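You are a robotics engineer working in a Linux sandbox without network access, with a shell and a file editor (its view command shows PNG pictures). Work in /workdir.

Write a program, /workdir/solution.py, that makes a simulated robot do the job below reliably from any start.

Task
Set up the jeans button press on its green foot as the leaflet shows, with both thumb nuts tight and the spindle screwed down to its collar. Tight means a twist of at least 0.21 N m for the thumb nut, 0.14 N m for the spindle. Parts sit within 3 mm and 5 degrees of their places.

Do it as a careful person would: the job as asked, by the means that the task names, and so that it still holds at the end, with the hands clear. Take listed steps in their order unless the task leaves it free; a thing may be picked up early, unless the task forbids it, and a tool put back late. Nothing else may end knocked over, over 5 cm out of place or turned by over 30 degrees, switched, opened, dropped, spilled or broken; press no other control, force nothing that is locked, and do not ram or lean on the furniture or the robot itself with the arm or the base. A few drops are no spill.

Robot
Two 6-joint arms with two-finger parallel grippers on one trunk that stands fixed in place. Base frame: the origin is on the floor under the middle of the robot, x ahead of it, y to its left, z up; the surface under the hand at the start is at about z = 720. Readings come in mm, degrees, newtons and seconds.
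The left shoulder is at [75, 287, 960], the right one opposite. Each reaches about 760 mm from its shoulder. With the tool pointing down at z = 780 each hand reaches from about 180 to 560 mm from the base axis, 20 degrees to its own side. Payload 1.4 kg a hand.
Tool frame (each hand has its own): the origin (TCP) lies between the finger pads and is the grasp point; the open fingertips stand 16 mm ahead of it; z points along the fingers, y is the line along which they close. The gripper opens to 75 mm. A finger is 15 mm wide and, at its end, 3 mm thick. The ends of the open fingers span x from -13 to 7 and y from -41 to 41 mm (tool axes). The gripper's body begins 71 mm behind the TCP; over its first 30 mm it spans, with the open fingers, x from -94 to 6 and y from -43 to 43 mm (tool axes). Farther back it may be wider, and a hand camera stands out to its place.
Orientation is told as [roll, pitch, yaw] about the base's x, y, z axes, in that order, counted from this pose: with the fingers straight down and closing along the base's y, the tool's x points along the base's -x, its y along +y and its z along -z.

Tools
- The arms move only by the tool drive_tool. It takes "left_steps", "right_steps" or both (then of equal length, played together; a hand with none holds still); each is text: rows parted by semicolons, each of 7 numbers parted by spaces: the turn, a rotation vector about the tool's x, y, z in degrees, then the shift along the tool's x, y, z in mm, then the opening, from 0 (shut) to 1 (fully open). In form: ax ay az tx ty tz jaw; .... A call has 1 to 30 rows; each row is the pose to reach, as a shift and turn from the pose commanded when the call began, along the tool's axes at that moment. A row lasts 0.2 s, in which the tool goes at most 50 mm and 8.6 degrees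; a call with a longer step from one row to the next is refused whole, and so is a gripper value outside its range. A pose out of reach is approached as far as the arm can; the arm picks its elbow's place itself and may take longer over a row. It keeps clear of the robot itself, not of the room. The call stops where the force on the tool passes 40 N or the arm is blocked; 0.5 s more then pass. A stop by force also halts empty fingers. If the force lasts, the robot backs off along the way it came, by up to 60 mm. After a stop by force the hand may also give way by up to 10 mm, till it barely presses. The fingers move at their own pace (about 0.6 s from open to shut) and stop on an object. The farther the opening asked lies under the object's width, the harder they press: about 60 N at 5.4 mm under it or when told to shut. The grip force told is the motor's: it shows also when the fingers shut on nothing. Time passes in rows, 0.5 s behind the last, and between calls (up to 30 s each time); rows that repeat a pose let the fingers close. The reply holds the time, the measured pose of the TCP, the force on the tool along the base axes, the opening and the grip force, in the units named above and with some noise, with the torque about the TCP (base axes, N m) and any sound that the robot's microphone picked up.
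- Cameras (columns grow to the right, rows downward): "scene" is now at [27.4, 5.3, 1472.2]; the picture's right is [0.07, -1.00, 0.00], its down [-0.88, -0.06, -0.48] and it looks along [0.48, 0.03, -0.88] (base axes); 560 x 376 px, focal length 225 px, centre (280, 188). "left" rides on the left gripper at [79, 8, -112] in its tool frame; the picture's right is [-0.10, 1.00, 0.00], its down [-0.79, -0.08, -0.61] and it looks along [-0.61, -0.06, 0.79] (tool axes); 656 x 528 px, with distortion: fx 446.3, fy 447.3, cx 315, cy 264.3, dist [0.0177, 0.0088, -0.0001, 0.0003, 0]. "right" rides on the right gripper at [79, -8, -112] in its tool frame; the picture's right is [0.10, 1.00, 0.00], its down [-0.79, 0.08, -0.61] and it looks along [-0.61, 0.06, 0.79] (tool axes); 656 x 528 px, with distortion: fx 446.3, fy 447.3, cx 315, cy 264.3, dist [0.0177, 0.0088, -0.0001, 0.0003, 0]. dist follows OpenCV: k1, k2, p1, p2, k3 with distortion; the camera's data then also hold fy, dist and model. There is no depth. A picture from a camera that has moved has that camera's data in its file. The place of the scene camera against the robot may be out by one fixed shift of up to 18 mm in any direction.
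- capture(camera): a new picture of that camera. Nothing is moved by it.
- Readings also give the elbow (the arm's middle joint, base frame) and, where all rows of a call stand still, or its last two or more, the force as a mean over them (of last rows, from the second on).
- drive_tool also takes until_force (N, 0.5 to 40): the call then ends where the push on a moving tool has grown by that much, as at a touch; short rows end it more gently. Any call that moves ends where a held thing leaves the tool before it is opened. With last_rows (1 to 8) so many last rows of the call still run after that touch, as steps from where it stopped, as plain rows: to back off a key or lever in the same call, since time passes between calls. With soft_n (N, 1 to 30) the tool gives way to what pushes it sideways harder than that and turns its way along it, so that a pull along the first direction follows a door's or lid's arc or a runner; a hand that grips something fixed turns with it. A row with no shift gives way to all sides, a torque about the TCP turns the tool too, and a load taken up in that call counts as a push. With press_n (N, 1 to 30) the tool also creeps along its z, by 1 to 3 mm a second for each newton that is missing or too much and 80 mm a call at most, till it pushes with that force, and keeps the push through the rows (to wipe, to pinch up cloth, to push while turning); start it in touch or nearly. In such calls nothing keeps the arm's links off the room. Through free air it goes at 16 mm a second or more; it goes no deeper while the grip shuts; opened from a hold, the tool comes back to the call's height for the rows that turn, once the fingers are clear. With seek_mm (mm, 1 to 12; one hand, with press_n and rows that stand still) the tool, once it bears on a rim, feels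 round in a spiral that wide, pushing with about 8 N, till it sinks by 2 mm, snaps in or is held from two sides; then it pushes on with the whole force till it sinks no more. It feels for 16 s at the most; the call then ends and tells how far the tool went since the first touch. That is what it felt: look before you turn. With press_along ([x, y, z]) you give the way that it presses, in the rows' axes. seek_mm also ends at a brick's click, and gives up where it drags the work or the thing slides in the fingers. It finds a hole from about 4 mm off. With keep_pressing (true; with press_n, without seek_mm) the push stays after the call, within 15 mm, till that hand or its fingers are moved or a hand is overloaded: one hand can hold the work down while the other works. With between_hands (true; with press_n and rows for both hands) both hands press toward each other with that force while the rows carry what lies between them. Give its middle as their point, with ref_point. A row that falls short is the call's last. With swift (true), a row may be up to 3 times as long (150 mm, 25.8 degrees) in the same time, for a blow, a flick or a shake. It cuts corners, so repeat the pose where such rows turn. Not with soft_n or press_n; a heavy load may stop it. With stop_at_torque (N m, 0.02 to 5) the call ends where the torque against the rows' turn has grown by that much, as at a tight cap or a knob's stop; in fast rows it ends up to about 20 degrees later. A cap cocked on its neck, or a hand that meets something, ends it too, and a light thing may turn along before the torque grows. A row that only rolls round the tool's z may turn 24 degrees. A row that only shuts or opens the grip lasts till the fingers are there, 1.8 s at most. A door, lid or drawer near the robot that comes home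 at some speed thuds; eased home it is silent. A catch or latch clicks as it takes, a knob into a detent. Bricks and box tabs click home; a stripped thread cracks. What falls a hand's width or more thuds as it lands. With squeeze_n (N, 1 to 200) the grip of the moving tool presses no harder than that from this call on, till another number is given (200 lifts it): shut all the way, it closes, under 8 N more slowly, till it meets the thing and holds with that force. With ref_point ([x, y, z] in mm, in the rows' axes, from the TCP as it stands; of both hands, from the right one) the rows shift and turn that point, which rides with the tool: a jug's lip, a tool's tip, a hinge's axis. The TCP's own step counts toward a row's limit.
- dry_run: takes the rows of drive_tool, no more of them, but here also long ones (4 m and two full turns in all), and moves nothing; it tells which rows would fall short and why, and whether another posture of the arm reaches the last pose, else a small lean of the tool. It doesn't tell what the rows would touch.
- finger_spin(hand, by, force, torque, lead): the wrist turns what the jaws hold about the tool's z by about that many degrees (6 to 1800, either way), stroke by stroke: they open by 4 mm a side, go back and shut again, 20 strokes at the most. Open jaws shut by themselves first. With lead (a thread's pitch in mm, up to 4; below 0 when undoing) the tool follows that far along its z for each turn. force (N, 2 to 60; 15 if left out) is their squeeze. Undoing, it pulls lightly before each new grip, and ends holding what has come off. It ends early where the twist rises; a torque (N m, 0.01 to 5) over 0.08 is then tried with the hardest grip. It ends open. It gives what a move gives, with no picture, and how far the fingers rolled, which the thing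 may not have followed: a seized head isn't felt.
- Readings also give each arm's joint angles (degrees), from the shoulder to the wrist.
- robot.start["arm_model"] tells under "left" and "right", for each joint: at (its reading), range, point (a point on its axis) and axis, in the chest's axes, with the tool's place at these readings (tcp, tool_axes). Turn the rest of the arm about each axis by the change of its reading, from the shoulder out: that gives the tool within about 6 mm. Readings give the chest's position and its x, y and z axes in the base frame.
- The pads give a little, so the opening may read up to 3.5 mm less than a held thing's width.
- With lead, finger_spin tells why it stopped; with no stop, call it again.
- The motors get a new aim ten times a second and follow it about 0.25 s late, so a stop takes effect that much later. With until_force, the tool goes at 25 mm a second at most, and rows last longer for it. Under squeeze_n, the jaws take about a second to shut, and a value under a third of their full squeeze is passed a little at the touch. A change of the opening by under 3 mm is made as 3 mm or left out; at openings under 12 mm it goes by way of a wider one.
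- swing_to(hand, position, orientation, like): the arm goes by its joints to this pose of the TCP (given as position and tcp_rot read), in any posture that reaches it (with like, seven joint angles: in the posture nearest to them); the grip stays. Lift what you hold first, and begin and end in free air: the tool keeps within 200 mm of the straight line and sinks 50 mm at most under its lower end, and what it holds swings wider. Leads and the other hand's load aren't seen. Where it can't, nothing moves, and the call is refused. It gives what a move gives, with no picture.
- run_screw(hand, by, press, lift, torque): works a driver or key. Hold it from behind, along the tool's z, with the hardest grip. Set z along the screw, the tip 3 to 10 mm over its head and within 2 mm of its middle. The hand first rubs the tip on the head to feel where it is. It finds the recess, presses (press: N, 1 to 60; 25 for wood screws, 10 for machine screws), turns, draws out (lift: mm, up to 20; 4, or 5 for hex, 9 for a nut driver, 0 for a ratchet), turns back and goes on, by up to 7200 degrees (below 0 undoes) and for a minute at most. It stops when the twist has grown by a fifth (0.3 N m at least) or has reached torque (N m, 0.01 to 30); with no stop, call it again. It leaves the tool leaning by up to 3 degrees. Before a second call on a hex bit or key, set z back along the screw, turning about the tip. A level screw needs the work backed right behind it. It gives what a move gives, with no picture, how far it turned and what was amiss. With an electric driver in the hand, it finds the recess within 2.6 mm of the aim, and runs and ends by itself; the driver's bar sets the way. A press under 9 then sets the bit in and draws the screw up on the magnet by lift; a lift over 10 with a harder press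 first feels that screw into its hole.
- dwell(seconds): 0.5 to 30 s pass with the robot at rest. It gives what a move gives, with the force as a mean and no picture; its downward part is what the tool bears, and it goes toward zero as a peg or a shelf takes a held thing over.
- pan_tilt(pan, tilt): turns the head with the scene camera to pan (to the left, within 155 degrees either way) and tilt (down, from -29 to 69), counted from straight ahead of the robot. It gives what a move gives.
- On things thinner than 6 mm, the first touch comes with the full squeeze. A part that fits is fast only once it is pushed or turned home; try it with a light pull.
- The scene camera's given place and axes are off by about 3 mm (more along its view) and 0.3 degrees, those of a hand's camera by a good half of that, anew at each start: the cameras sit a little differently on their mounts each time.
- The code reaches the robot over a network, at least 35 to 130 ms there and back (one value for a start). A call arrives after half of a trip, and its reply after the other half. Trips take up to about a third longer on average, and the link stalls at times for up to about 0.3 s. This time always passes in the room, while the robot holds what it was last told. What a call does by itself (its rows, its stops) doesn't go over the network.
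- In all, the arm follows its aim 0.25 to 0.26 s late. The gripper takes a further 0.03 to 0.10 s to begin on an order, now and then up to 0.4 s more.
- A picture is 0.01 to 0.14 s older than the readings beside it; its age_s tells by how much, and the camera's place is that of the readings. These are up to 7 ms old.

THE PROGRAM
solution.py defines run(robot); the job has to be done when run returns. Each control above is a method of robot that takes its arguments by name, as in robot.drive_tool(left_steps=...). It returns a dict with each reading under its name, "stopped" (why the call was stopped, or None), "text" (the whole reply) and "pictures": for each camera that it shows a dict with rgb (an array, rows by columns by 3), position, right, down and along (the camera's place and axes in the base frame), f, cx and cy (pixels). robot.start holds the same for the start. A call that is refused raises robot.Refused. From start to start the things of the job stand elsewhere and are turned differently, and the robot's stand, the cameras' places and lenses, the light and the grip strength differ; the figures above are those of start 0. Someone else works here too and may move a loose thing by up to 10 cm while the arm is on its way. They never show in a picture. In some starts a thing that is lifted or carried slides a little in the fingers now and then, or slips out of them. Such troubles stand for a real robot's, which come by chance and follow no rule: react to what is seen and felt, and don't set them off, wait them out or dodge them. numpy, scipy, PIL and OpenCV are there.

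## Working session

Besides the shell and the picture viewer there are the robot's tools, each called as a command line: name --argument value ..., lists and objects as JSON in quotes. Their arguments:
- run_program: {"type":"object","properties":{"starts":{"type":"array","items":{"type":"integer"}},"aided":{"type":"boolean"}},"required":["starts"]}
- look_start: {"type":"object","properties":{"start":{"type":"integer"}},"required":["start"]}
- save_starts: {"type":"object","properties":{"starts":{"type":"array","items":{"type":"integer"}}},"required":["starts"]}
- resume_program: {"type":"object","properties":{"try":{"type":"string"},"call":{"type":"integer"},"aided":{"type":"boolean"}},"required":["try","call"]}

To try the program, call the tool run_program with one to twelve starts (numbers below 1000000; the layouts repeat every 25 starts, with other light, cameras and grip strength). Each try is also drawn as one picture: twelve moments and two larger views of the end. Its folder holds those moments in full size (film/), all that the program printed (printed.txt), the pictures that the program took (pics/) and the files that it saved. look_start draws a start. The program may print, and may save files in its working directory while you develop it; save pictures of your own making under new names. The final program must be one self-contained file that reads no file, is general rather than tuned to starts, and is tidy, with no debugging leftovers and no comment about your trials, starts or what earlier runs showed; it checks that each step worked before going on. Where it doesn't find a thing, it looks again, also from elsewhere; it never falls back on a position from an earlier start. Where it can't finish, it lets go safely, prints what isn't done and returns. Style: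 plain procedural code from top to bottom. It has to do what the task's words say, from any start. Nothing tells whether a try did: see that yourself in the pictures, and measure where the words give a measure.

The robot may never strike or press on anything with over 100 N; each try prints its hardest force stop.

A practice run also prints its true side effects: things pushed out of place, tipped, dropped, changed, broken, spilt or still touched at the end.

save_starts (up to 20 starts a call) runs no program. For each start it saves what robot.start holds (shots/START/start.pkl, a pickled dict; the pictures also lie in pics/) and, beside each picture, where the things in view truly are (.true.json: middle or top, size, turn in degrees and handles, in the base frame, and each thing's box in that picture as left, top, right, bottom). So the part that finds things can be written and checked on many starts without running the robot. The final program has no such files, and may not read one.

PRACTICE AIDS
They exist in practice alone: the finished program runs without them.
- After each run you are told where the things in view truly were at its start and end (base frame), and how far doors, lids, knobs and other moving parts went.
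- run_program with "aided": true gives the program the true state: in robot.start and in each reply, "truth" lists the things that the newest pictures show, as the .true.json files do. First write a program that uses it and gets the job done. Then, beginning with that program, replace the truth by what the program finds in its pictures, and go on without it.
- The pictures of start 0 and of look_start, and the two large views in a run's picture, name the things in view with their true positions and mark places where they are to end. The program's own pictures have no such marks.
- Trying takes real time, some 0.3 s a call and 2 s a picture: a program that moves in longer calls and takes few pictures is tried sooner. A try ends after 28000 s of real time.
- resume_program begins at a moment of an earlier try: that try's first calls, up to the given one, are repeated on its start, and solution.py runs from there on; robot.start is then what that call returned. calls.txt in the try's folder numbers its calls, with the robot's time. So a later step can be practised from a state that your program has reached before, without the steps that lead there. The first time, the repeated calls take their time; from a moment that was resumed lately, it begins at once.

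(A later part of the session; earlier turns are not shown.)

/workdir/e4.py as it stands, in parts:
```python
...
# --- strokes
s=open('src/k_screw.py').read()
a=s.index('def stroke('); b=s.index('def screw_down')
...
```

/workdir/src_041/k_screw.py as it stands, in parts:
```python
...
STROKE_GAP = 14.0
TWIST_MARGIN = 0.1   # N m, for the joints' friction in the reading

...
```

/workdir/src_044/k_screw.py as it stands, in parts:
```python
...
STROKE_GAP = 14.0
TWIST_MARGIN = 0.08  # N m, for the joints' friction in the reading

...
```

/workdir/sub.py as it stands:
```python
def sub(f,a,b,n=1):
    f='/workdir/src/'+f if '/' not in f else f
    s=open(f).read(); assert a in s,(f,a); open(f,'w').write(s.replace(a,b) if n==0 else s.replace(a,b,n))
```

```bash
cd /workdir; grep -h SOUND runs/04[1-4]*/debug.txt | sed 's/.*SOUND//' | grep -o "[a-z ]*\(heard\|sound\)[^|]*" | sort | uniq -c | sort -rn | head; for d in runs/044*; do echo -n "$d "; grep "twist\|FITTED" $d/debug.txt | awk '/FITTED (nut|spindle)/{printf "%s:%s,%s,%s(%s) | ",$4,c,a,b,g} $3=="twist"{c=a;a=b;b=$4;g=$8}'; echo; done; python3 - <<'E'
from sub import sub
sub('k_screw.py',"TWIST_MARGIN = 0.08  # N m","TWIST_MARGIN = 0.1   # N m")
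E
python3 build.py
```

```text
     31  heard: thud
      1  heard: thud, thud
      1  heard: thud 
runs/044_start0 nut:0.0,0.37,0.43(40.3) | nut:0.28,0.63,0.68(60.5) | spindle:0.17,0.49,0.47(13.2) | 
runs/044_start1 nut:-0.01,0.39,0.55(40.8) | nut:-0.01,0.49,0.38(45.7) | spindle:0.19,0.25,0.24(11.2) | 
runs/044_start10 nut:-0.03,0.4,0.41(45.3) | nut:0.11,0.5,0.36(42.1) | spindle:0.03,0.24,0.24(11.1) | 
runs/044_start13 nut:-0.12,0.44,0.32(43.3) | nut:0.01,0.29,0.29(38.5) | spindle:0.2,0.21,0.34(11.3) | 
runs/044_start14 
runs/044_start19 nut:0.25,0.37,0.52(38.8) | nut:0.17,0.51,0.59(56.2) | spindle:0.21,0.23,0.26(10.5) | 
runs/044_start23 nut:0.02,0.4,0.42(39.5) | nut:0.27,0.3,0.48(38.9) | spindle:0.21,0.23,0.24(11.0) | 
runs/044_start3 nut:0.05,0.52,0.47(43.9) | nut:0.04,0.58,0.62(41.9) | spindle:0.21,0.26,0.25(11.1) | 
runs/044_start5 nut:0.12,0.56,0.56(56.3) | nut:0.32,0.24,0.3(39.2) | spindle:0.24,0.21,0.44(12.0) | 
runs/044_start6 nut:0.17,0.51,0.61(52.3) | nut:0.25,0.39,0.42(38.8) | spindle:0.24,0.19,0.34(11.5) | 
2059 lines
```

run_program --starts '[24,14,2,4,7,8,9,11,12,15,16,17]' --aided true

```text
start 24: the program ran to its end; ended at 1313 s after 792 calls; force stops 0; side effects: none; picture: runs/046_start24/film.png
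truly, at the start (base frame, mm): cup die middle [371.0, -341.0, 756.0], turned -133.0 degrees; punch plate middle [752.0, -54.0, 743.0], turned -172.0 degrees; bridge middle [451.0, 99.0, 733.0], turned -158.0 degrees; spring sleeve middle [756.0, 102.0, 738.0], turned 6.0 degrees; spring sleeve middle [624.0, -82.0, 738.0], turned -149.0 degrees; thumb nut middle [364.0, -91.0, 728.0], turned -78.0 degrees; thumb nut middle [493.0, -236.0, 728.0], turned 40.0 degrees; spindle middle [313.0, -404.0, 765.0], turned -133.0 degrees; die block middle [340.0, -374.0, 738.0], turned -133.0 degrees; leaflet middle [633.0, -374.0, 853.0], turned -141.0 degrees; scrap tray middle [136.0, -454.0, 737.0], turned -135.0 degrees
truly, at the end (base frame, mm): cup die middle [471.0, -118.0, 742.0], turned 155.0 degrees; punch plate middle [472.0, -118.0, 779.0], turned -135.0 degrees; bridge middle [472.0, -117.0, 825.0], turned -135.0 degrees; spring sleeve middle [509.0, -81.0, 760.0], turned -19.0 degrees; spring sleeve middle [435.0, -154.0, 760.0], turned -145.0 degrees; thumb nut middle [508.0, -81.0, 838.0], turned -60.0 degrees; thumb nut middle [435.0, -155.0, 838.0], turned 111.0 degrees; spindle middle [472.0, -117.0, 835.0], turned -95.0 degrees; die block middle [340.0, -374.0, 738.0], turned -133.0 degrees; scrap tray middle [136.0, -454.0, 737.0], turned -135.0 degrees; leaflet middle [633.0, -374.0, 853.0], turned -141.0 degrees
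The press is set up.

start 14: the program ran to its end; ended at 1172 s after 717 calls; force stops 0; side effects: none; picture: runs/046_start14/film.png
truly, at the start (base frame, mm): cup die middle [441.0, -306.0, 756.0], turned -110.0 degrees; punch plate middle [617.0, 0.0, 743.0], turned -148.0 degrees; bridge middle [535.0, 81.0, 733.0], turned 62.0 degrees; spring sleeve middle [674.0, -120.0, 738.0], turned 168.0 degrees; spring sleeve middle [570.0, 223.0, 738.0], turned -18.0 degrees; thumb nut middle [349.0, -8.0, 728.0], turned 148.0 degrees; thumb nut middle [400.0, -80.0, 728.0], turned 176.0 degrees; spindle middle [411.0, -386.0, 765.0], turned -110.0 degrees; die block middle [425.0, -349.0, 738.0], turned -110.0 degrees; plate rest middle [617.0, 0.0, 731.0], turned -148.0 degrees
truly, at the end (base frame, mm): cup die middle [472.0, -118.0, 742.0], turned -154.0 degrees; punch plate middle [472.0, -118.0, 779.0], turned -135.0 degrees; bridge middle [473.0, -118.0, 825.0], turned 45.0 degrees; spring sleeve middle [435.0, -154.0, 760.0], turned 174.0 degrees; spring sleeve middle [509.0, -82.0, 760.0], turned -149.0 degrees; thumb nut middle [435.0, -155.0, 838.0], turned -179.0 degrees; thumb nut middle [508.0, -81.0, 838.0], turned 178.0 degrees; spindle middle [473.0, -118.0, 835.0], turned -94.0 degrees; die block middle [425.0, -349.0, 738.0], turned -110.0 degrees; scrap tray middle [136.0, -454.0, 737.0], turned -135.0 degrees
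The press is set up.

start 2: the program ran to its end; ended at 676 s after 399 calls; force stops 0; side effects: none; picture: runs/046_start2/film.png
truly, at the start (base frame, mm): cup die middle [496.0, -81.0, 756.0], turned -109.0 degrees; punch plate middle [455.0, 237.0, 743.0], turned -74.0 degrees; bridge middle [558.0, 76.0, 733.0], turned -12.0 degrees; spring sleeve middle [263.0, 108.0, 738.0], turned 20.0 degrees; spring sleeve middle [462.0, 346.0, 738.0], turned -69.0 degrees; thumb nut middle [353.0, -103.0, 728.0], turned 59.0 degrees; thumb nut middle [340.0, -181.0, 728.0], turned 149.0 degrees; spindle middle [468.0, -161.0, 765.0], turned -109.0 degrees; die block middle [481.0, -123.0, 738.0], turned -109.0 degrees; plate rest middle [455.0, 237.0, 731.0], turned -74.0 degrees; scrap tray middle [417.0, -425.0, 737.0], turned -90.0 degrees
truly, at the end (base frame, mm): 
The sleeve: it is not where it was seen.
The bridge: the left hand was stopped: stopped in row 8 (left hand): the held thing left the tool.
The bridge: no hand can take it to its place.
The bridge: no hand can take it to its place.
The bridge: no hand can take it to its place.
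The bridge: no hand can take it to its place.
The bridge: no hand can take it to its place.
The bridge: no hand can take it to its place.
The bridge: no hand can take it to its place.
The bridge: no hand can take it to its place.
The bridge: no hand can take it to its place.
The bridge: no hand can take it to its place.
The bridge: no hand can take it to its place.
Stopped, as the bridge does not get to its place. Not done: bridge, nut, nut, spindle.

start 4: the program ran to its end; ended at 1266 s after 764 calls; force stops 0; side effects: none; picture: runs/046_start4/film.png
truly, at the start (base frame, mm): cup die middle [447.0, -45.0, 756.0], turned -81.0 degrees; punch plate middle [529.0, 301.0, 743.0], turned -112.0 degrees; bridge middle [345.0, 65.0, 733.0], turned 79.0 degrees; spring sleeve middle [603.0, 116.0, 738.0], turned 54.0 degrees; spring sleeve middle [416.0, 252.0, 738.0], turned 68.0 degrees; thumb nut middle [614.0, -49.0, 728.0], turned 97.0 degrees; thumb nut middle [347.0, -177.0, 728.0], turned 14.0 degrees; spindle middle [460.0, -129.0, 765.0], turned -81.0 degrees; clamp nut middle [457.0, -550.0, 869.0], turned -90.0 degrees; grader lid middle [457.0, -550.0, 844.0], turned -90.0 degrees; red sieve middle [457.0, -550.0, 822.0], turned -90.0 degrees; cracked sieve middle [457.0, -550.0, 801.0], turned -90.0 degrees; blue sieve middle [457.0, -550.0, 780.0], turned -90.0 degrees; green sieve middle [457.0, -550.0, 759.0], turned -90.0 degrees; grader base middle [457.0, -550.0, 795.0], turned -90.0 degrees; scrap tray middle [467.0, -325.0, 737.0], turned -90.0 degrees
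truly, at the end (base frame, mm): cup die middle [467.0, 150.0, 742.0], turned -40.0 degrees; punch plate middle [466.0, 150.0, 779.0], turned 90.0 degrees; bridge middle [467.0, 150.0, 825.0], turned 90.0 degrees; spring sleeve middle [467.0, 202.0, 760.0], turned 48.0 degrees; spring sleeve middle [467.0, 98.0, 760.0], turned 44.0 degrees; thumb nut middle [467.0, 202.0, 838.0], turned 176.0 degrees; thumb nut middle [467.0, 98.0, 838.0], turned 104.0 degrees; spindle middle [467.0, 150.0, 835.0], turned -80.0 degrees; clamp nut middle [457.0, -550.0, 869.0], turned -90.0 degrees; grader lid middle [457.0, -550.0, 844.0], turned -90.0 degrees; red sieve middle [457.0, -550.0, 822.0], turned -90.0 degrees; cracked sieve middle [457.0, -550.0, 801.0], turned -90.0 degrees; scrap tray middle [467.0, -325.0, 737.0], turned -90.0 degrees; blue sieve middle [457.0, -550.0, 780.0], turned -90.0 degrees; plate rest middle [529.0, 301.0, 731.0], turned -112.0 degrees; green sieve middle [457.0, -550.0, 759.0], turned -90.0 degrees
The press is set up.

start 7: the program ran to its end; ended at 1167 s after 719 calls; force stops 0; side effects: none; picture: runs/046_start7/film.png
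truly, at the start (base frame, mm): cup die middle [542.0, -54.0, 756.0], turned -111.0 degrees; punch plate middle [448.0, 249.0, 743.0], turned -70.0 degrees; bridge middle [296.0, 318.0, 733.0], turned 114.0 degrees; spring sleeve middle [491.0, 357.0, 738.0], turned -73.0 degrees; spring sleeve middle [527.0, 167.0, 738.0], turned -37.0 degrees; thumb nut middle [412.0, -292.0, 728.0], turned -154.0 degrees; thumb nut middle [517.0, 57.0, 728.0], turned -39.0 degrees; spindle middle [511.0, -133.0, 765.0], turned -111.0 degrees; plate rest middle [448.0, 249.0, 731.0], turned -70.0 degrees; die block middle [525.0, -96.0, 738.0], turned -111.0 degrees
truly, at the end (base frame, mm): cup die middle [417.0, 50.0, 742.0], turned -71.0 degrees; punch plate middle [417.0, 50.0, 779.0], turned -90.0 degrees; bridge middle [418.0, 50.0, 825.0], turned 90.0 degrees; spring sleeve middle [417.0, -2.0, 760.0], turned -122.0 degrees; spring sleeve middle [417.0, 102.0, 760.0], turned -48.0 degrees; thumb nut middle [417.0, -2.0, 838.0], turned -106.0 degrees; thumb nut middle [417.0, 102.0, 838.0], turned 33.0 degrees; spindle middle [418.0, 50.0, 835.0], turned -80.0 degrees; scrap tray middle [417.0, -425.0, 737.0], turned -90.0 degrees; clamp nut middle [407.0, -650.0, 869.0], turned -90.0 degrees; plate rest middle [448.0, 249.0, 731.0], turned -70.0 degrees; grader lid middle [407.0, -650.0, 844.0], turned -90.0 degrees; red sieve middle [407.0, -650.0, 822.0], turned -90.0 degrees; cracked sieve middle [407.0, -650.0, 801.0], turned -90.0 degrees
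The press is set up.

start 8: the program ran to its end; ended at 1294 s after 780 calls; force stops 0; side effects: none; picture: runs/046_start8/film.png
truly, at the start (base frame, mm): cup die middle [403.0, -144.0, 756.0], turned -119.0 degrees; punch plate middle [489.0, 301.0, 743.0], turned -120.0 degrees; bridge middle [512.0, 112.0, 733.0], turned -107.0 degrees; spring sleeve middle [352.0, 328.0, 738.0], turned -127.0 degrees; spring sleeve middle [571.0, 9.0, 738.0], turned 59.0 degrees; thumb nut middle [316.0, 112.0, 728.0], turned 86.0 degrees; thumb nut middle [552.0, -96.0, 728.0], turned -178.0 degrees; spindle middle [363.0, -219.0, 765.0], turned -119.0 degrees; die block middle [382.0, -184.0, 738.0], turned -119.0 degrees; plate rest middle [489.0, 301.0, 731.0], turned -120.0 degrees; scrap tray middle [417.0, -425.0, 737.0], turned -90.0 degrees
truly, at the end (base frame, mm): cup die middle [417.0, 50.0, 742.0], turned -140.0 degrees; punch plate middle [416.0, 50.0, 779.0], turned 90.0 degrees; bridge middle [416.0, 50.0, 825.0], turned -90.0 degrees; spring sleeve middle [417.0, -2.0, 760.0], turned -176.0 degrees; spring sleeve middle [417.0, 102.0, 760.0], turned 87.0 degrees; thumb nut middle [417.0, -2.0, 838.0], turned 85.0 degrees; thumb nut middle [417.0, 102.0, 838.0], turned -87.0 degrees; spindle middle [416.0, 50.0, 835.0], turned -79.0 degrees; clamp nut middle [407.0, -650.0, 869.0], turned -90.0 degrees; scrap tray middle [417.0, -425.0, 737.0], turned -90.0 degrees; die block middle [381.0, -184.0, 738.0], turned -118.0 degrees; plate rest middle [488.0, 301.0, 731.0], turned -120.0 degrees; grader lid middle [407.0, -650.0, 844.0], turned -90.0 degrees; red sieve middle [407.0, -650.0, 822.0], turned -90.0 degrees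; cracked sieve middle [407.0, -650.0, 801.0], turned -90.0 degrees
The sleeve: it is not where it was seen.
The press is set up.

start 9: the program ran to its end; ended at 1250 s after 753 calls; force stops 0; side effects: none; picture: runs/046_start9/film.png
truly, at the start (base frame, mm): cup die middle [452.0, -185.0, 756.0], turned -64.0 degrees; punch plate middle [545.0, 285.0, 743.0], turned -78.0 degrees; bridge middle [427.0, 284.0, 733.0], turned 101.0 degrees; spring sleeve middle [387.0, 176.0, 738.0], turned 168.0 degrees; spring sleeve middle [430.0, 88.0, 738.0], turned -33.0 degrees; thumb nut middle [660.0, 60.0, 728.0], turned 2.0 degrees; thumb nut middle [402.0, -104.0, 728.0], turned -100.0 degrees; spindle middle [489.0, -261.0, 765.0], turned -64.0 degrees; die block middle [472.0, -225.0, 738.0], turned -64.0 degrees; plate rest middle [545.0, 285.0, 731.0], turned -78.0 degrees
truly, at the end (base frame, mm): cup die middle [518.0, 50.0, 742.0], turned -11.0 degrees; punch plate middle [518.0, 50.0, 779.0], turned -90.0 degrees; bridge middle [517.0, 49.0, 825.0], turned 91.0 degrees; spring sleeve middle [517.0, -2.0, 760.0], turned -32.0 degrees; thumb nut middle [517.0, 102.0, 838.0], turned 80.0 degrees; thumb nut middle [517.0, -2.0, 838.0], turned -51.0 degrees; spindle middle [517.0, 49.0, 835.0], turned -20.0 degrees; die block middle [471.0, -224.0, 738.0], turned -64.0 degrees; scrap tray middle [517.0, -425.0, 737.0], turned -90.0 degrees; plate rest middle [545.0, 285.0, 731.0], turned -78.0 degrees
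The press is set up.

start 11: the program ran to its end; ended at 1399 s after 805 calls; force stops 0; side effects: none; picture: runs/046_start11/film.png
truly, at the start (base frame, mm): cup die middle [617.0, -48.0, 756.0], turned -102.0 degrees; punch plate middle [508.0, 297.0, 743.0], turned -82.0 degrees; bridge middle [499.0, 466.0, 733.0], turned 142.0 degrees; spring sleeve middle [383.0, 277.0, 738.0], turned 153.0 degrees; spring sleeve middle [406.0, 341.0, 738.0], turned 178.0 degrees; thumb nut middle [427.0, -7.0, 728.0], turned -168.0 degrees; thumb nut middle [391.0, -126.0, 728.0], turned 149.0 degrees; spindle middle [600.0, -131.0, 765.0], turned -102.0 degrees; plate rest middle [508.0, 297.0, 731.0], turned -82.0 degrees; die block middle [608.0, -92.0, 738.0], turned -102.0 degrees
truly, at the end (base frame, mm): cup die middle [517.0, 99.0, 742.0], turned -80.0 degrees; punch plate middle [517.0, 100.0, 779.0], turned -90.0 degrees; bridge middle [517.0, 99.0, 825.0], turned 90.0 degrees; spring sleeve middle [518.0, 152.0, 760.0], turned 131.0 degrees; spring sleeve middle [517.0, 47.0, 760.0], turned 138.0 degrees; thumb nut middle [517.0, 48.0, 838.0], turned -123.0 degrees; thumb nut middle [517.0, 152.0, 838.0], turned -152.0 degrees; spindle middle [517.0, 99.0, 835.0], turned -80.0 degrees; clamp nut middle [507.0, -600.0, 869.0], turned -90.0 degrees; grader lid middle [507.0, -600.0, 844.0], turned -90.0 degrees; scrap tray middle [517.0, -375.0, 737.0], turned -90.0 degrees; plate rest middle [508.0, 297.0, 731.0], turned -82.0 degrees; red sieve middle [507.0, -600.0, 822.0], turned -90.0 degrees; cracked sieve middle [507.0, -600.0, 801.0], turned -90.0 degrees
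The bridge: it is not where it was seen.
The press is set up.

start 12: the program ran to its end; ended at 1252 s after 756 calls; force stops 0; side effects: none; picture: runs/046_start12/film.png
truly, at the start (base frame, mm): cup die middle [532.0, -5.0, 756.0], turned -54.0 degrees; punch plate middle [417.0, 386.0, 743.0], turned -57.0 degrees; bridge middle [335.0, 211.0, 733.0], turned 60.0 degrees; spring sleeve middle [466.0, 256.0, 738.0], turned -44.0 degrees; spring sleeve middle [342.0, 40.0, 738.0], turned 65.0 degrees; thumb nut middle [547.0, 117.0, 728.0], turned -13.0 degrees; thumb nut middle [409.0, -230.0, 728.0], turned 73.0 degrees; spindle middle [582.0, -74.0, 765.0], turned -54.0 degrees; plate rest middle [417.0, 386.0, 731.0], turned -57.0 degrees; die block middle [559.0, -42.0, 738.0], turned -54.0 degrees; scrap tray middle [417.0, -375.0, 737.0], turned -90.0 degrees
truly, at the end (base frame, mm): cup die middle [417.0, 100.0, 742.0], turned -10.0 degrees; punch plate middle [416.0, 100.0, 779.0], turned -90.0 degrees; bridge middle [418.0, 101.0, 825.0], turned 90.0 degrees; spring sleeve middle [417.0, 152.0, 760.0], turned 88.0 degrees; thumb nut middle [417.0, 48.0, 838.0], turned 51.0 degrees; thumb nut middle [417.0, 152.0, 838.0], turned 158.0 degrees; spindle middle [418.0, 101.0, 835.0], turned -10.0 degrees; clamp nut middle [407.0, -600.0, 869.0], turned -90.0 degrees; grader lid middle [407.0, -600.0, 844.0], turned -90.0 degrees; plate rest middle [417.0, 386.0, 731.0], turned -57.0 degrees; scrap tray middle [417.0, -375.0, 737.0], turned -90.0 degrees; red sieve middle [407.0, -600.0, 822.0], turned -90.0 degrees; cracked sieve middle [407.0, -600.0, 801.0], turned -90.0 degrees; blue sieve middle [407.0, -600.0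, 780.0], turned -90.0 degrees; green sieve middle [407.0, -600.0, 759.0], turned -90.0 degrees
The press is set up.

start 15: the program ran to its end; ended at 1186 s after 730 calls; force stops 0; side effects: none; picture: runs/046_start15/film.png
truly, at the start (base frame, mm): cup die middle [597.0, -32.0, 756.0], turned -101.0 degrees; punch plate middle [418.0, 296.0, 743.0], turned -110.0 degrees; bridge middle [578.0, 210.0, 733.0], turned 81.0 degrees; spring sleeve middle [497.0, 1.0, 738.0], turned 22.0 degrees; spring sleeve middle [342.0, -68.0, 738.0], turned 179.0 degrees; thumb nut middle [401.0, -203.0, 728.0], turned -148.0 degrees; thumb nut middle [260.0, 77.0, 728.0], turned 89.0 degrees; spindle middle [580.0, -115.0, 765.0], turned -101.0 degrees; plate rest middle [418.0, 296.0, 731.0], turned -110.0 degrees; die block middle [588.0, -76.0, 738.0], turned -101.0 degrees
truly, at the end (base frame, mm): cup die middle [417.0, 50.0, 742.0], turned -71.0 degrees; punch plate middle [417.0, 50.0, 779.0], turned 90.0 degrees; bridge middle [417.0, 49.0, 825.0], turned 90.0 degrees; spring sleeve middle [417.0, 102.0, 760.0], turned 42.0 degrees; thumb nut middle [417.0, -2.0, 838.0], turned -92.0 degrees; thumb nut middle [417.0, 102.0, 838.0], turned -177.0 degrees; spindle middle [417.0, 49.0, 835.0], turned -80.0 degrees; plate rest middle [418.0, 296.0, 731.0], turned -110.0 degrees; scrap tray middle [417.0, -425.0, 737.0], turned -90.0 degrees; clamp nut middle [407.0, -650.0, 869.0], turned -90.0 degrees; grader lid middle [407.0, -650.0, 844.0], turned -90.0 degrees; red sieve middle [407.0, -650.0, 822.0], turned -90.0 degrees; cracked sieve middle [407.0, -650.0, 801.0], turned -90.0 degrees
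The sleeve: it is not where it was seen.
The press is set up.

start 16: the program ran to its end; ended at 1219 s after 735 calls; force stops 0; side effects: none; picture: runs/046_start16/film.png
truly, at the start (base frame, mm): cup die middle [502.0, -169.0, 756.0], turned -123.0 degrees; punch plate middle [581.0, 279.0, 743.0], turned -66.0 degrees; bridge middle [407.0, 300.0, 733.0], turned -101.0 degrees; spring sleeve middle [634.0, 111.0, 738.0], turned -32.0 degrees; spring sleeve middle [345.0, -20.0, 738.0], turned 144.0 degrees; thumb nut middle [589.0, 23.0, 728.0], turned 22.0 degrees; thumb nut middle [303.0, -157.0, 728.0], turned 49.0 degrees; spindle middle [456.0, -241.0, 765.0], turned -123.0 degrees; die block middle [478.0, -207.0, 738.0], turned -123.0 degrees; plate rest middle [581.0, 279.0, 731.0], turned -66.0 degrees
truly, at the end (base frame, mm): cup die middle [467.0, 50.0, 742.0], turned -140.0 degrees; punch plate middle [467.0, 50.0, 779.0], turned -90.0 degrees; bridge middle [467.0, 49.0, 825.0], turned 90.0 degrees; spring sleeve middle [467.0, 101.0, 760.0], turned -43.0 degrees; spring sleeve middle [467.0, -2.0, 760.0], turned 146.0 degrees; thumb nut middle [467.0, 102.0, 838.0], turned 94.0 degrees; thumb nut middle [467.0, -2.0, 838.0], turned 48.0 degrees; spindle middle [467.0, 49.0, 835.0], turned -80.0 degrees; scrap tray middle [467.0, -425.0, 737.0], turned -90.0 degrees; die block middle [476.0, -207.0, 738.0], turned -122.0 degrees; clamp nut middle [457.0, -650.0, 869.0], turned -90.0 degrees; grader lid middle [457.0, -650.0, 844.0], turned -90.0 degrees
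The press is set up.

start 17: the program ran to its end; ended at 1229 s after 762 calls; force stops 0; side effects: none; picture: runs/046_start17/film.png
truly, at the start (base frame, mm): cup die middle [557.0, -127.0, 756.0], turned -119.0 degrees; punch plate middle [563.0, 167.0, 743.0], turned -115.0 degrees; bridge middle [354.0, 372.0, 733.0], turned 162.0 degrees; spring sleeve middle [360.0, 167.0, 738.0], turned 7.0 degrees; spring sleeve middle [256.0, 151.0, 738.0], turned -122.0 degrees; thumb nut middle [263.0, 77.0, 728.0], turned -78.0 degrees; thumb nut middle [527.0, -14.0, 728.0], turned -79.0 degrees; spindle middle [516.0, -202.0, 765.0], turned -119.0 degrees; clamp nut middle [407.0, -650.0, 869.0], turned -90.0 degrees; scrap tray middle [417.0, -425.0, 737.0], turned -90.0 degrees; grader lid middle [407.0, -650.0, 844.0], turned -90.0 degrees; red sieve middle [407.0, -650.0, 822.0], turned -90.0 degrees; cracked sieve middle [407.0, -650.0, 801.0], turned -90.0 degrees; blue sieve middle [407.0, -650.0, 780.0], turned -90.0 degrees; green sieve middle [407.0, -650.0, 759.0], turned -90.0 degrees; plate rest middle [563.0, 167.0, 731.0], turned -115.0 degrees
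truly, at the end (base frame, mm): cup die middle [417.0, 50.0, 742.0], turned -140.0 degrees; punch plate middle [417.0, 50.0, 779.0], turned 90.0 degrees; bridge middle [417.0, 49.0, 825.0], turned 91.0 degrees; spring sleeve middle [417.0, -3.0, 760.0], turned -5.0 degrees; spring sleeve middle [417.0, 101.0, 760.0], turned -164.0 degrees; thumb nut middle [417.0, -2.0, 838.0], turned -102.0 degrees; thumb nut middle [417.0, 102.0, 838.0], turned 10.0 degrees; spindle middle [417.0, 49.0, 835.0], turned -80.0 degrees; clamp nut middle [407.0, -650.0, 869.0], turned -90.0 degrees; scrap tray middle [417.0, -425.0, 737.0], turned -90.0 degrees; grader lid middle [407.0, -650.0, 844.0], turned -90.0 degrees; red sieve middle [407.0, -650.0, 822.0], turned -90.0 degrees; cracked sieve middle [407.0, -650.0, 801.0], turned -90.0 degrees
The press is set up.
```

```bash
cd /workdir; grep -n -A45 "FITTED plate" runs/046_start2/debug.txt | cut -c1-260
```

```text
132:[245 324] FITTED plate 0
133-[247 330] survey bridge 0.95 [555.  79.] nut 0.94 [ 338. -183.] nut 0.92 [ 348. -103.] block 0.93 [ 477. -126.] rest 0.96 [454. 237.]
134-[247 330] plan {'name': 'bridge', 'hand': 'left', 'tilt': 15, 'ease': 0.44, 'seat_yaw': 269.7, 'yaw': 348.0} [32, 4, 180, 0.0, 0.0, 5.0]
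135-[251 336]   near 0.88 [(0.89, 280), (0.89, 278)] [556.2  75.3 719.3] [-1.8  3.2 -0.7 -0.  -0.  -0.8]
136-[254 340]   near 0.92 [(0.87, 212), (0.87, 212)] [556.   76.8 719.3] [ 0.5 -1.4 -0.1 -0.  -0.   0.2]
137-[256 342]     down 0 [-0.4  1.   1. ] 0.43
138-[257 344]   gripped 31.9 58.1 [ 1.9  0.   0.2 -0.2  0.2 -0.2]
139-[260 346]   in hand bridge 0.68 154 [-0.2 -0.8 -0.  -0.   0.   0.2] y 0.7
140-[261 348]    SOUND left joints allow a turn about the tool's z of: [120.0, -120.0] | heard: thud | stopped in row 8 (left hand): the held thing left the tool; the commanded pose is now the measured one
141-[261 348]   STOP stopped in row 8 (left hand): the held thing left the tool; the commanded pose is now the measured one left joints allow a turn about the tool's z of: [120.0, -120.0] | heard: thud | stopped in row 8 (left hand): the held thing left the to
142-[261 348] TROUBLE bridge the left hand was stopped: stopped in row 8 (left hand): the held thing left the tool; the commanded pose is now the measured one [([557.0, 78.0, 749.0], -12.0, 0)]
143-[268 356]   press 0.65 94 [-1.6  0.2  0.5 -0.   0.  -0. ]
144-[268 356]   seen bridge 0.07 21 [ 0.   0.5 26.1 -0.3 -0.9 -0.6] TRUE []
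145-[270 359] survey bridge 0.86 [531.  88.] nut 0.94 [ 338. -182.] nut 0.92 [ 348. -103.] block 0.93 [ 481. -122.] rest 0.95 [454. 240.]
146-[274 365]   any bridge [515.2  75.5 720. ] [(np.float64(1.65), 179, -1), (np.float64(1.65), 179, -1), (np.float64(1.63), 178, 2), (np.float64(1.63), 178, 2)]
147-[277 374]   any bridge [526.3  85.1 735.6] [(np.float64(1.74), 180, 0), (np.float64(1.74), 180, 0), (np.float64(1.74), 180, 0), (np.float64(1.74), 179, 1)]
148-[277 374]   best 3.39 [526.3  85.1 735.6] lean 178.86 low 718.84 TRUE []
149-[277 374] TROUBLE bridge no hand can take it to its place []
150-[280 386]   press 0.69 99 [-1.  -0.3  0.3  0.  -0.  -0. ]
151-[280 386]   seen bridge 0.06 17 [-0.2 -0.1 24.9  0.  -1.  -0.6] TRUE []
152-[282 389] survey bridge 0.86 [531.  88.] nut 0.94 [ 338. -182.] nut 0.92 [ 348. -103.] block 0.93 [ 481. -122.] rest 0.96 [454. 237.]
153-[286 394]   any bridge [515.2  75.5 720. ] [(np.float64(1.64), 179, -2), (np.float64(1.64), 179, -2), (np.float64(1.6), 178, 1), (np.float64(1.6), 178, 1)]
154-[289 404]   any bridge [526.6  84.9 735. ] [(np.float64(1.75), 180, -1), (np.float64(1.75), 180, -1), (np.float64(1.75), 180, -1), (np.float64(1.74), 179, 1)]
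155-[289 404]   best 3.39 [526.6  84.9 735. ] lean 178.63 low 718.26 TRUE []
156-[289 404] TROUBLE bridge no hand can take it to its place []
157-[292 416]   press 0.68 99 [-0.8 -0.2  0.1  0.  -0.  -0. ]
158-[292 416]   seen bridge 0.08 23 [ 0.3 -0.4 24.9 -0.1 -1.1 -0.6] TRUE []
159-[294 419] survey bridge 0.86 [531.  88.] nut 0.93 [ 338. -183.] nut 0.92 [ 348. -103.] block 0.93 [ 477. -126.] rest 0.96 [454. 237.]
160-[298 424]   any bridge [515.2  75.5 720. ] [(np.float64(1.66), 179, -2), (np.float64(1.66), 179, -2), (np.float64(1.61), 178, 1), (np.float64(1.61), 178, 1)]
161-[301 434]   any bridge [526.8  84.9 734.7] [(np.float64(1.75), 180, 0), (np.float64(1.75), 180, 0), (np.float64(1.75), 179, 2), (np.float64(1.75), 179, 2)]
162-[301 434]   best 3.41 [526.7  84.9 734.7] lean 178.63 low 717.94 TRUE []
163-[301 434] TROUBLE bridge no hand can take it to its place []
164-[304 446]   press 0.66 94 [-1.  -0.3  0.6  0.   0.  -0. ]
165-[304 446]   seen bridge 0.08 23 [ 0.1  0.4 26.3 -0.3 -0.8 -0.7] TRUE []
166-[306 449] survey bridge 0.86 [531.  88.] nut 0.93 [ 338. -183.] nut 0.92 [ 348. -103.] block 0.92 [ 477. -126.] rest 0.96 [454. 237.]
167-[310 454]   any bridge [515.2  75.5 720. ] [(np.float64(1.67), 179, -1), (np.float64(1.66), 179, -1), (np.float64(1.64), 178, 1), (np.float64(1.63), 178, 1)]
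168-[313 463]   any bridge [526.2  85.  735.5] [(np.float64(1.75), 180, 0), (np.float64(1.75), 180, 0), (np.float64(1.75), 180, 0), (np.float64(1.75), 179, 1)]
169-[313 463]   best 3.42 [526.2  85.  735.5] lean 179.16 low 718.85 TRUE []
170-[313 463] TROUBLE bridge no hand can take it to its place []
171-[316 476]   press 0.71 104 [-1.2 -0.2  0.4  0.  -0.  -0. ]
172-[316 476]   seen bridge 0.07 20 [-0.  -0.1 25.2 -0.1 -0.7 -0.5] TRUE []
173-[318 478] survey bridge 0.86 [531.  88.] nut 0.93 [ 338. -183.] nut 0.92 [ 348. -103.] block 0.93 [ 477. -126.] rest 0.96 [454. 237.]
174-[322 484]   any bridge [515.2  75.5 720. ] [(np.float64(1.65), 179, -2), (np.float64(1.65), 179, -2), (np.float64(1.62), 178, 1), (np.float64(1.62), 178, 1)]
175-[325 493]   any bridge [526.8  85.3 735.1] [(np.float64(1.76), 180, 0), (np.float64(1.76), 180, 0), (np.float64(1.75), 180, 0), (np.float64(1.75), 179, 1)]
176-[325 493]   best 3.4 [526.8  85.3 735.1] lean 178.69 low 718.34 TRUE []
177-[325 493] TROUBLE bridge no hand can take it to its place []
```

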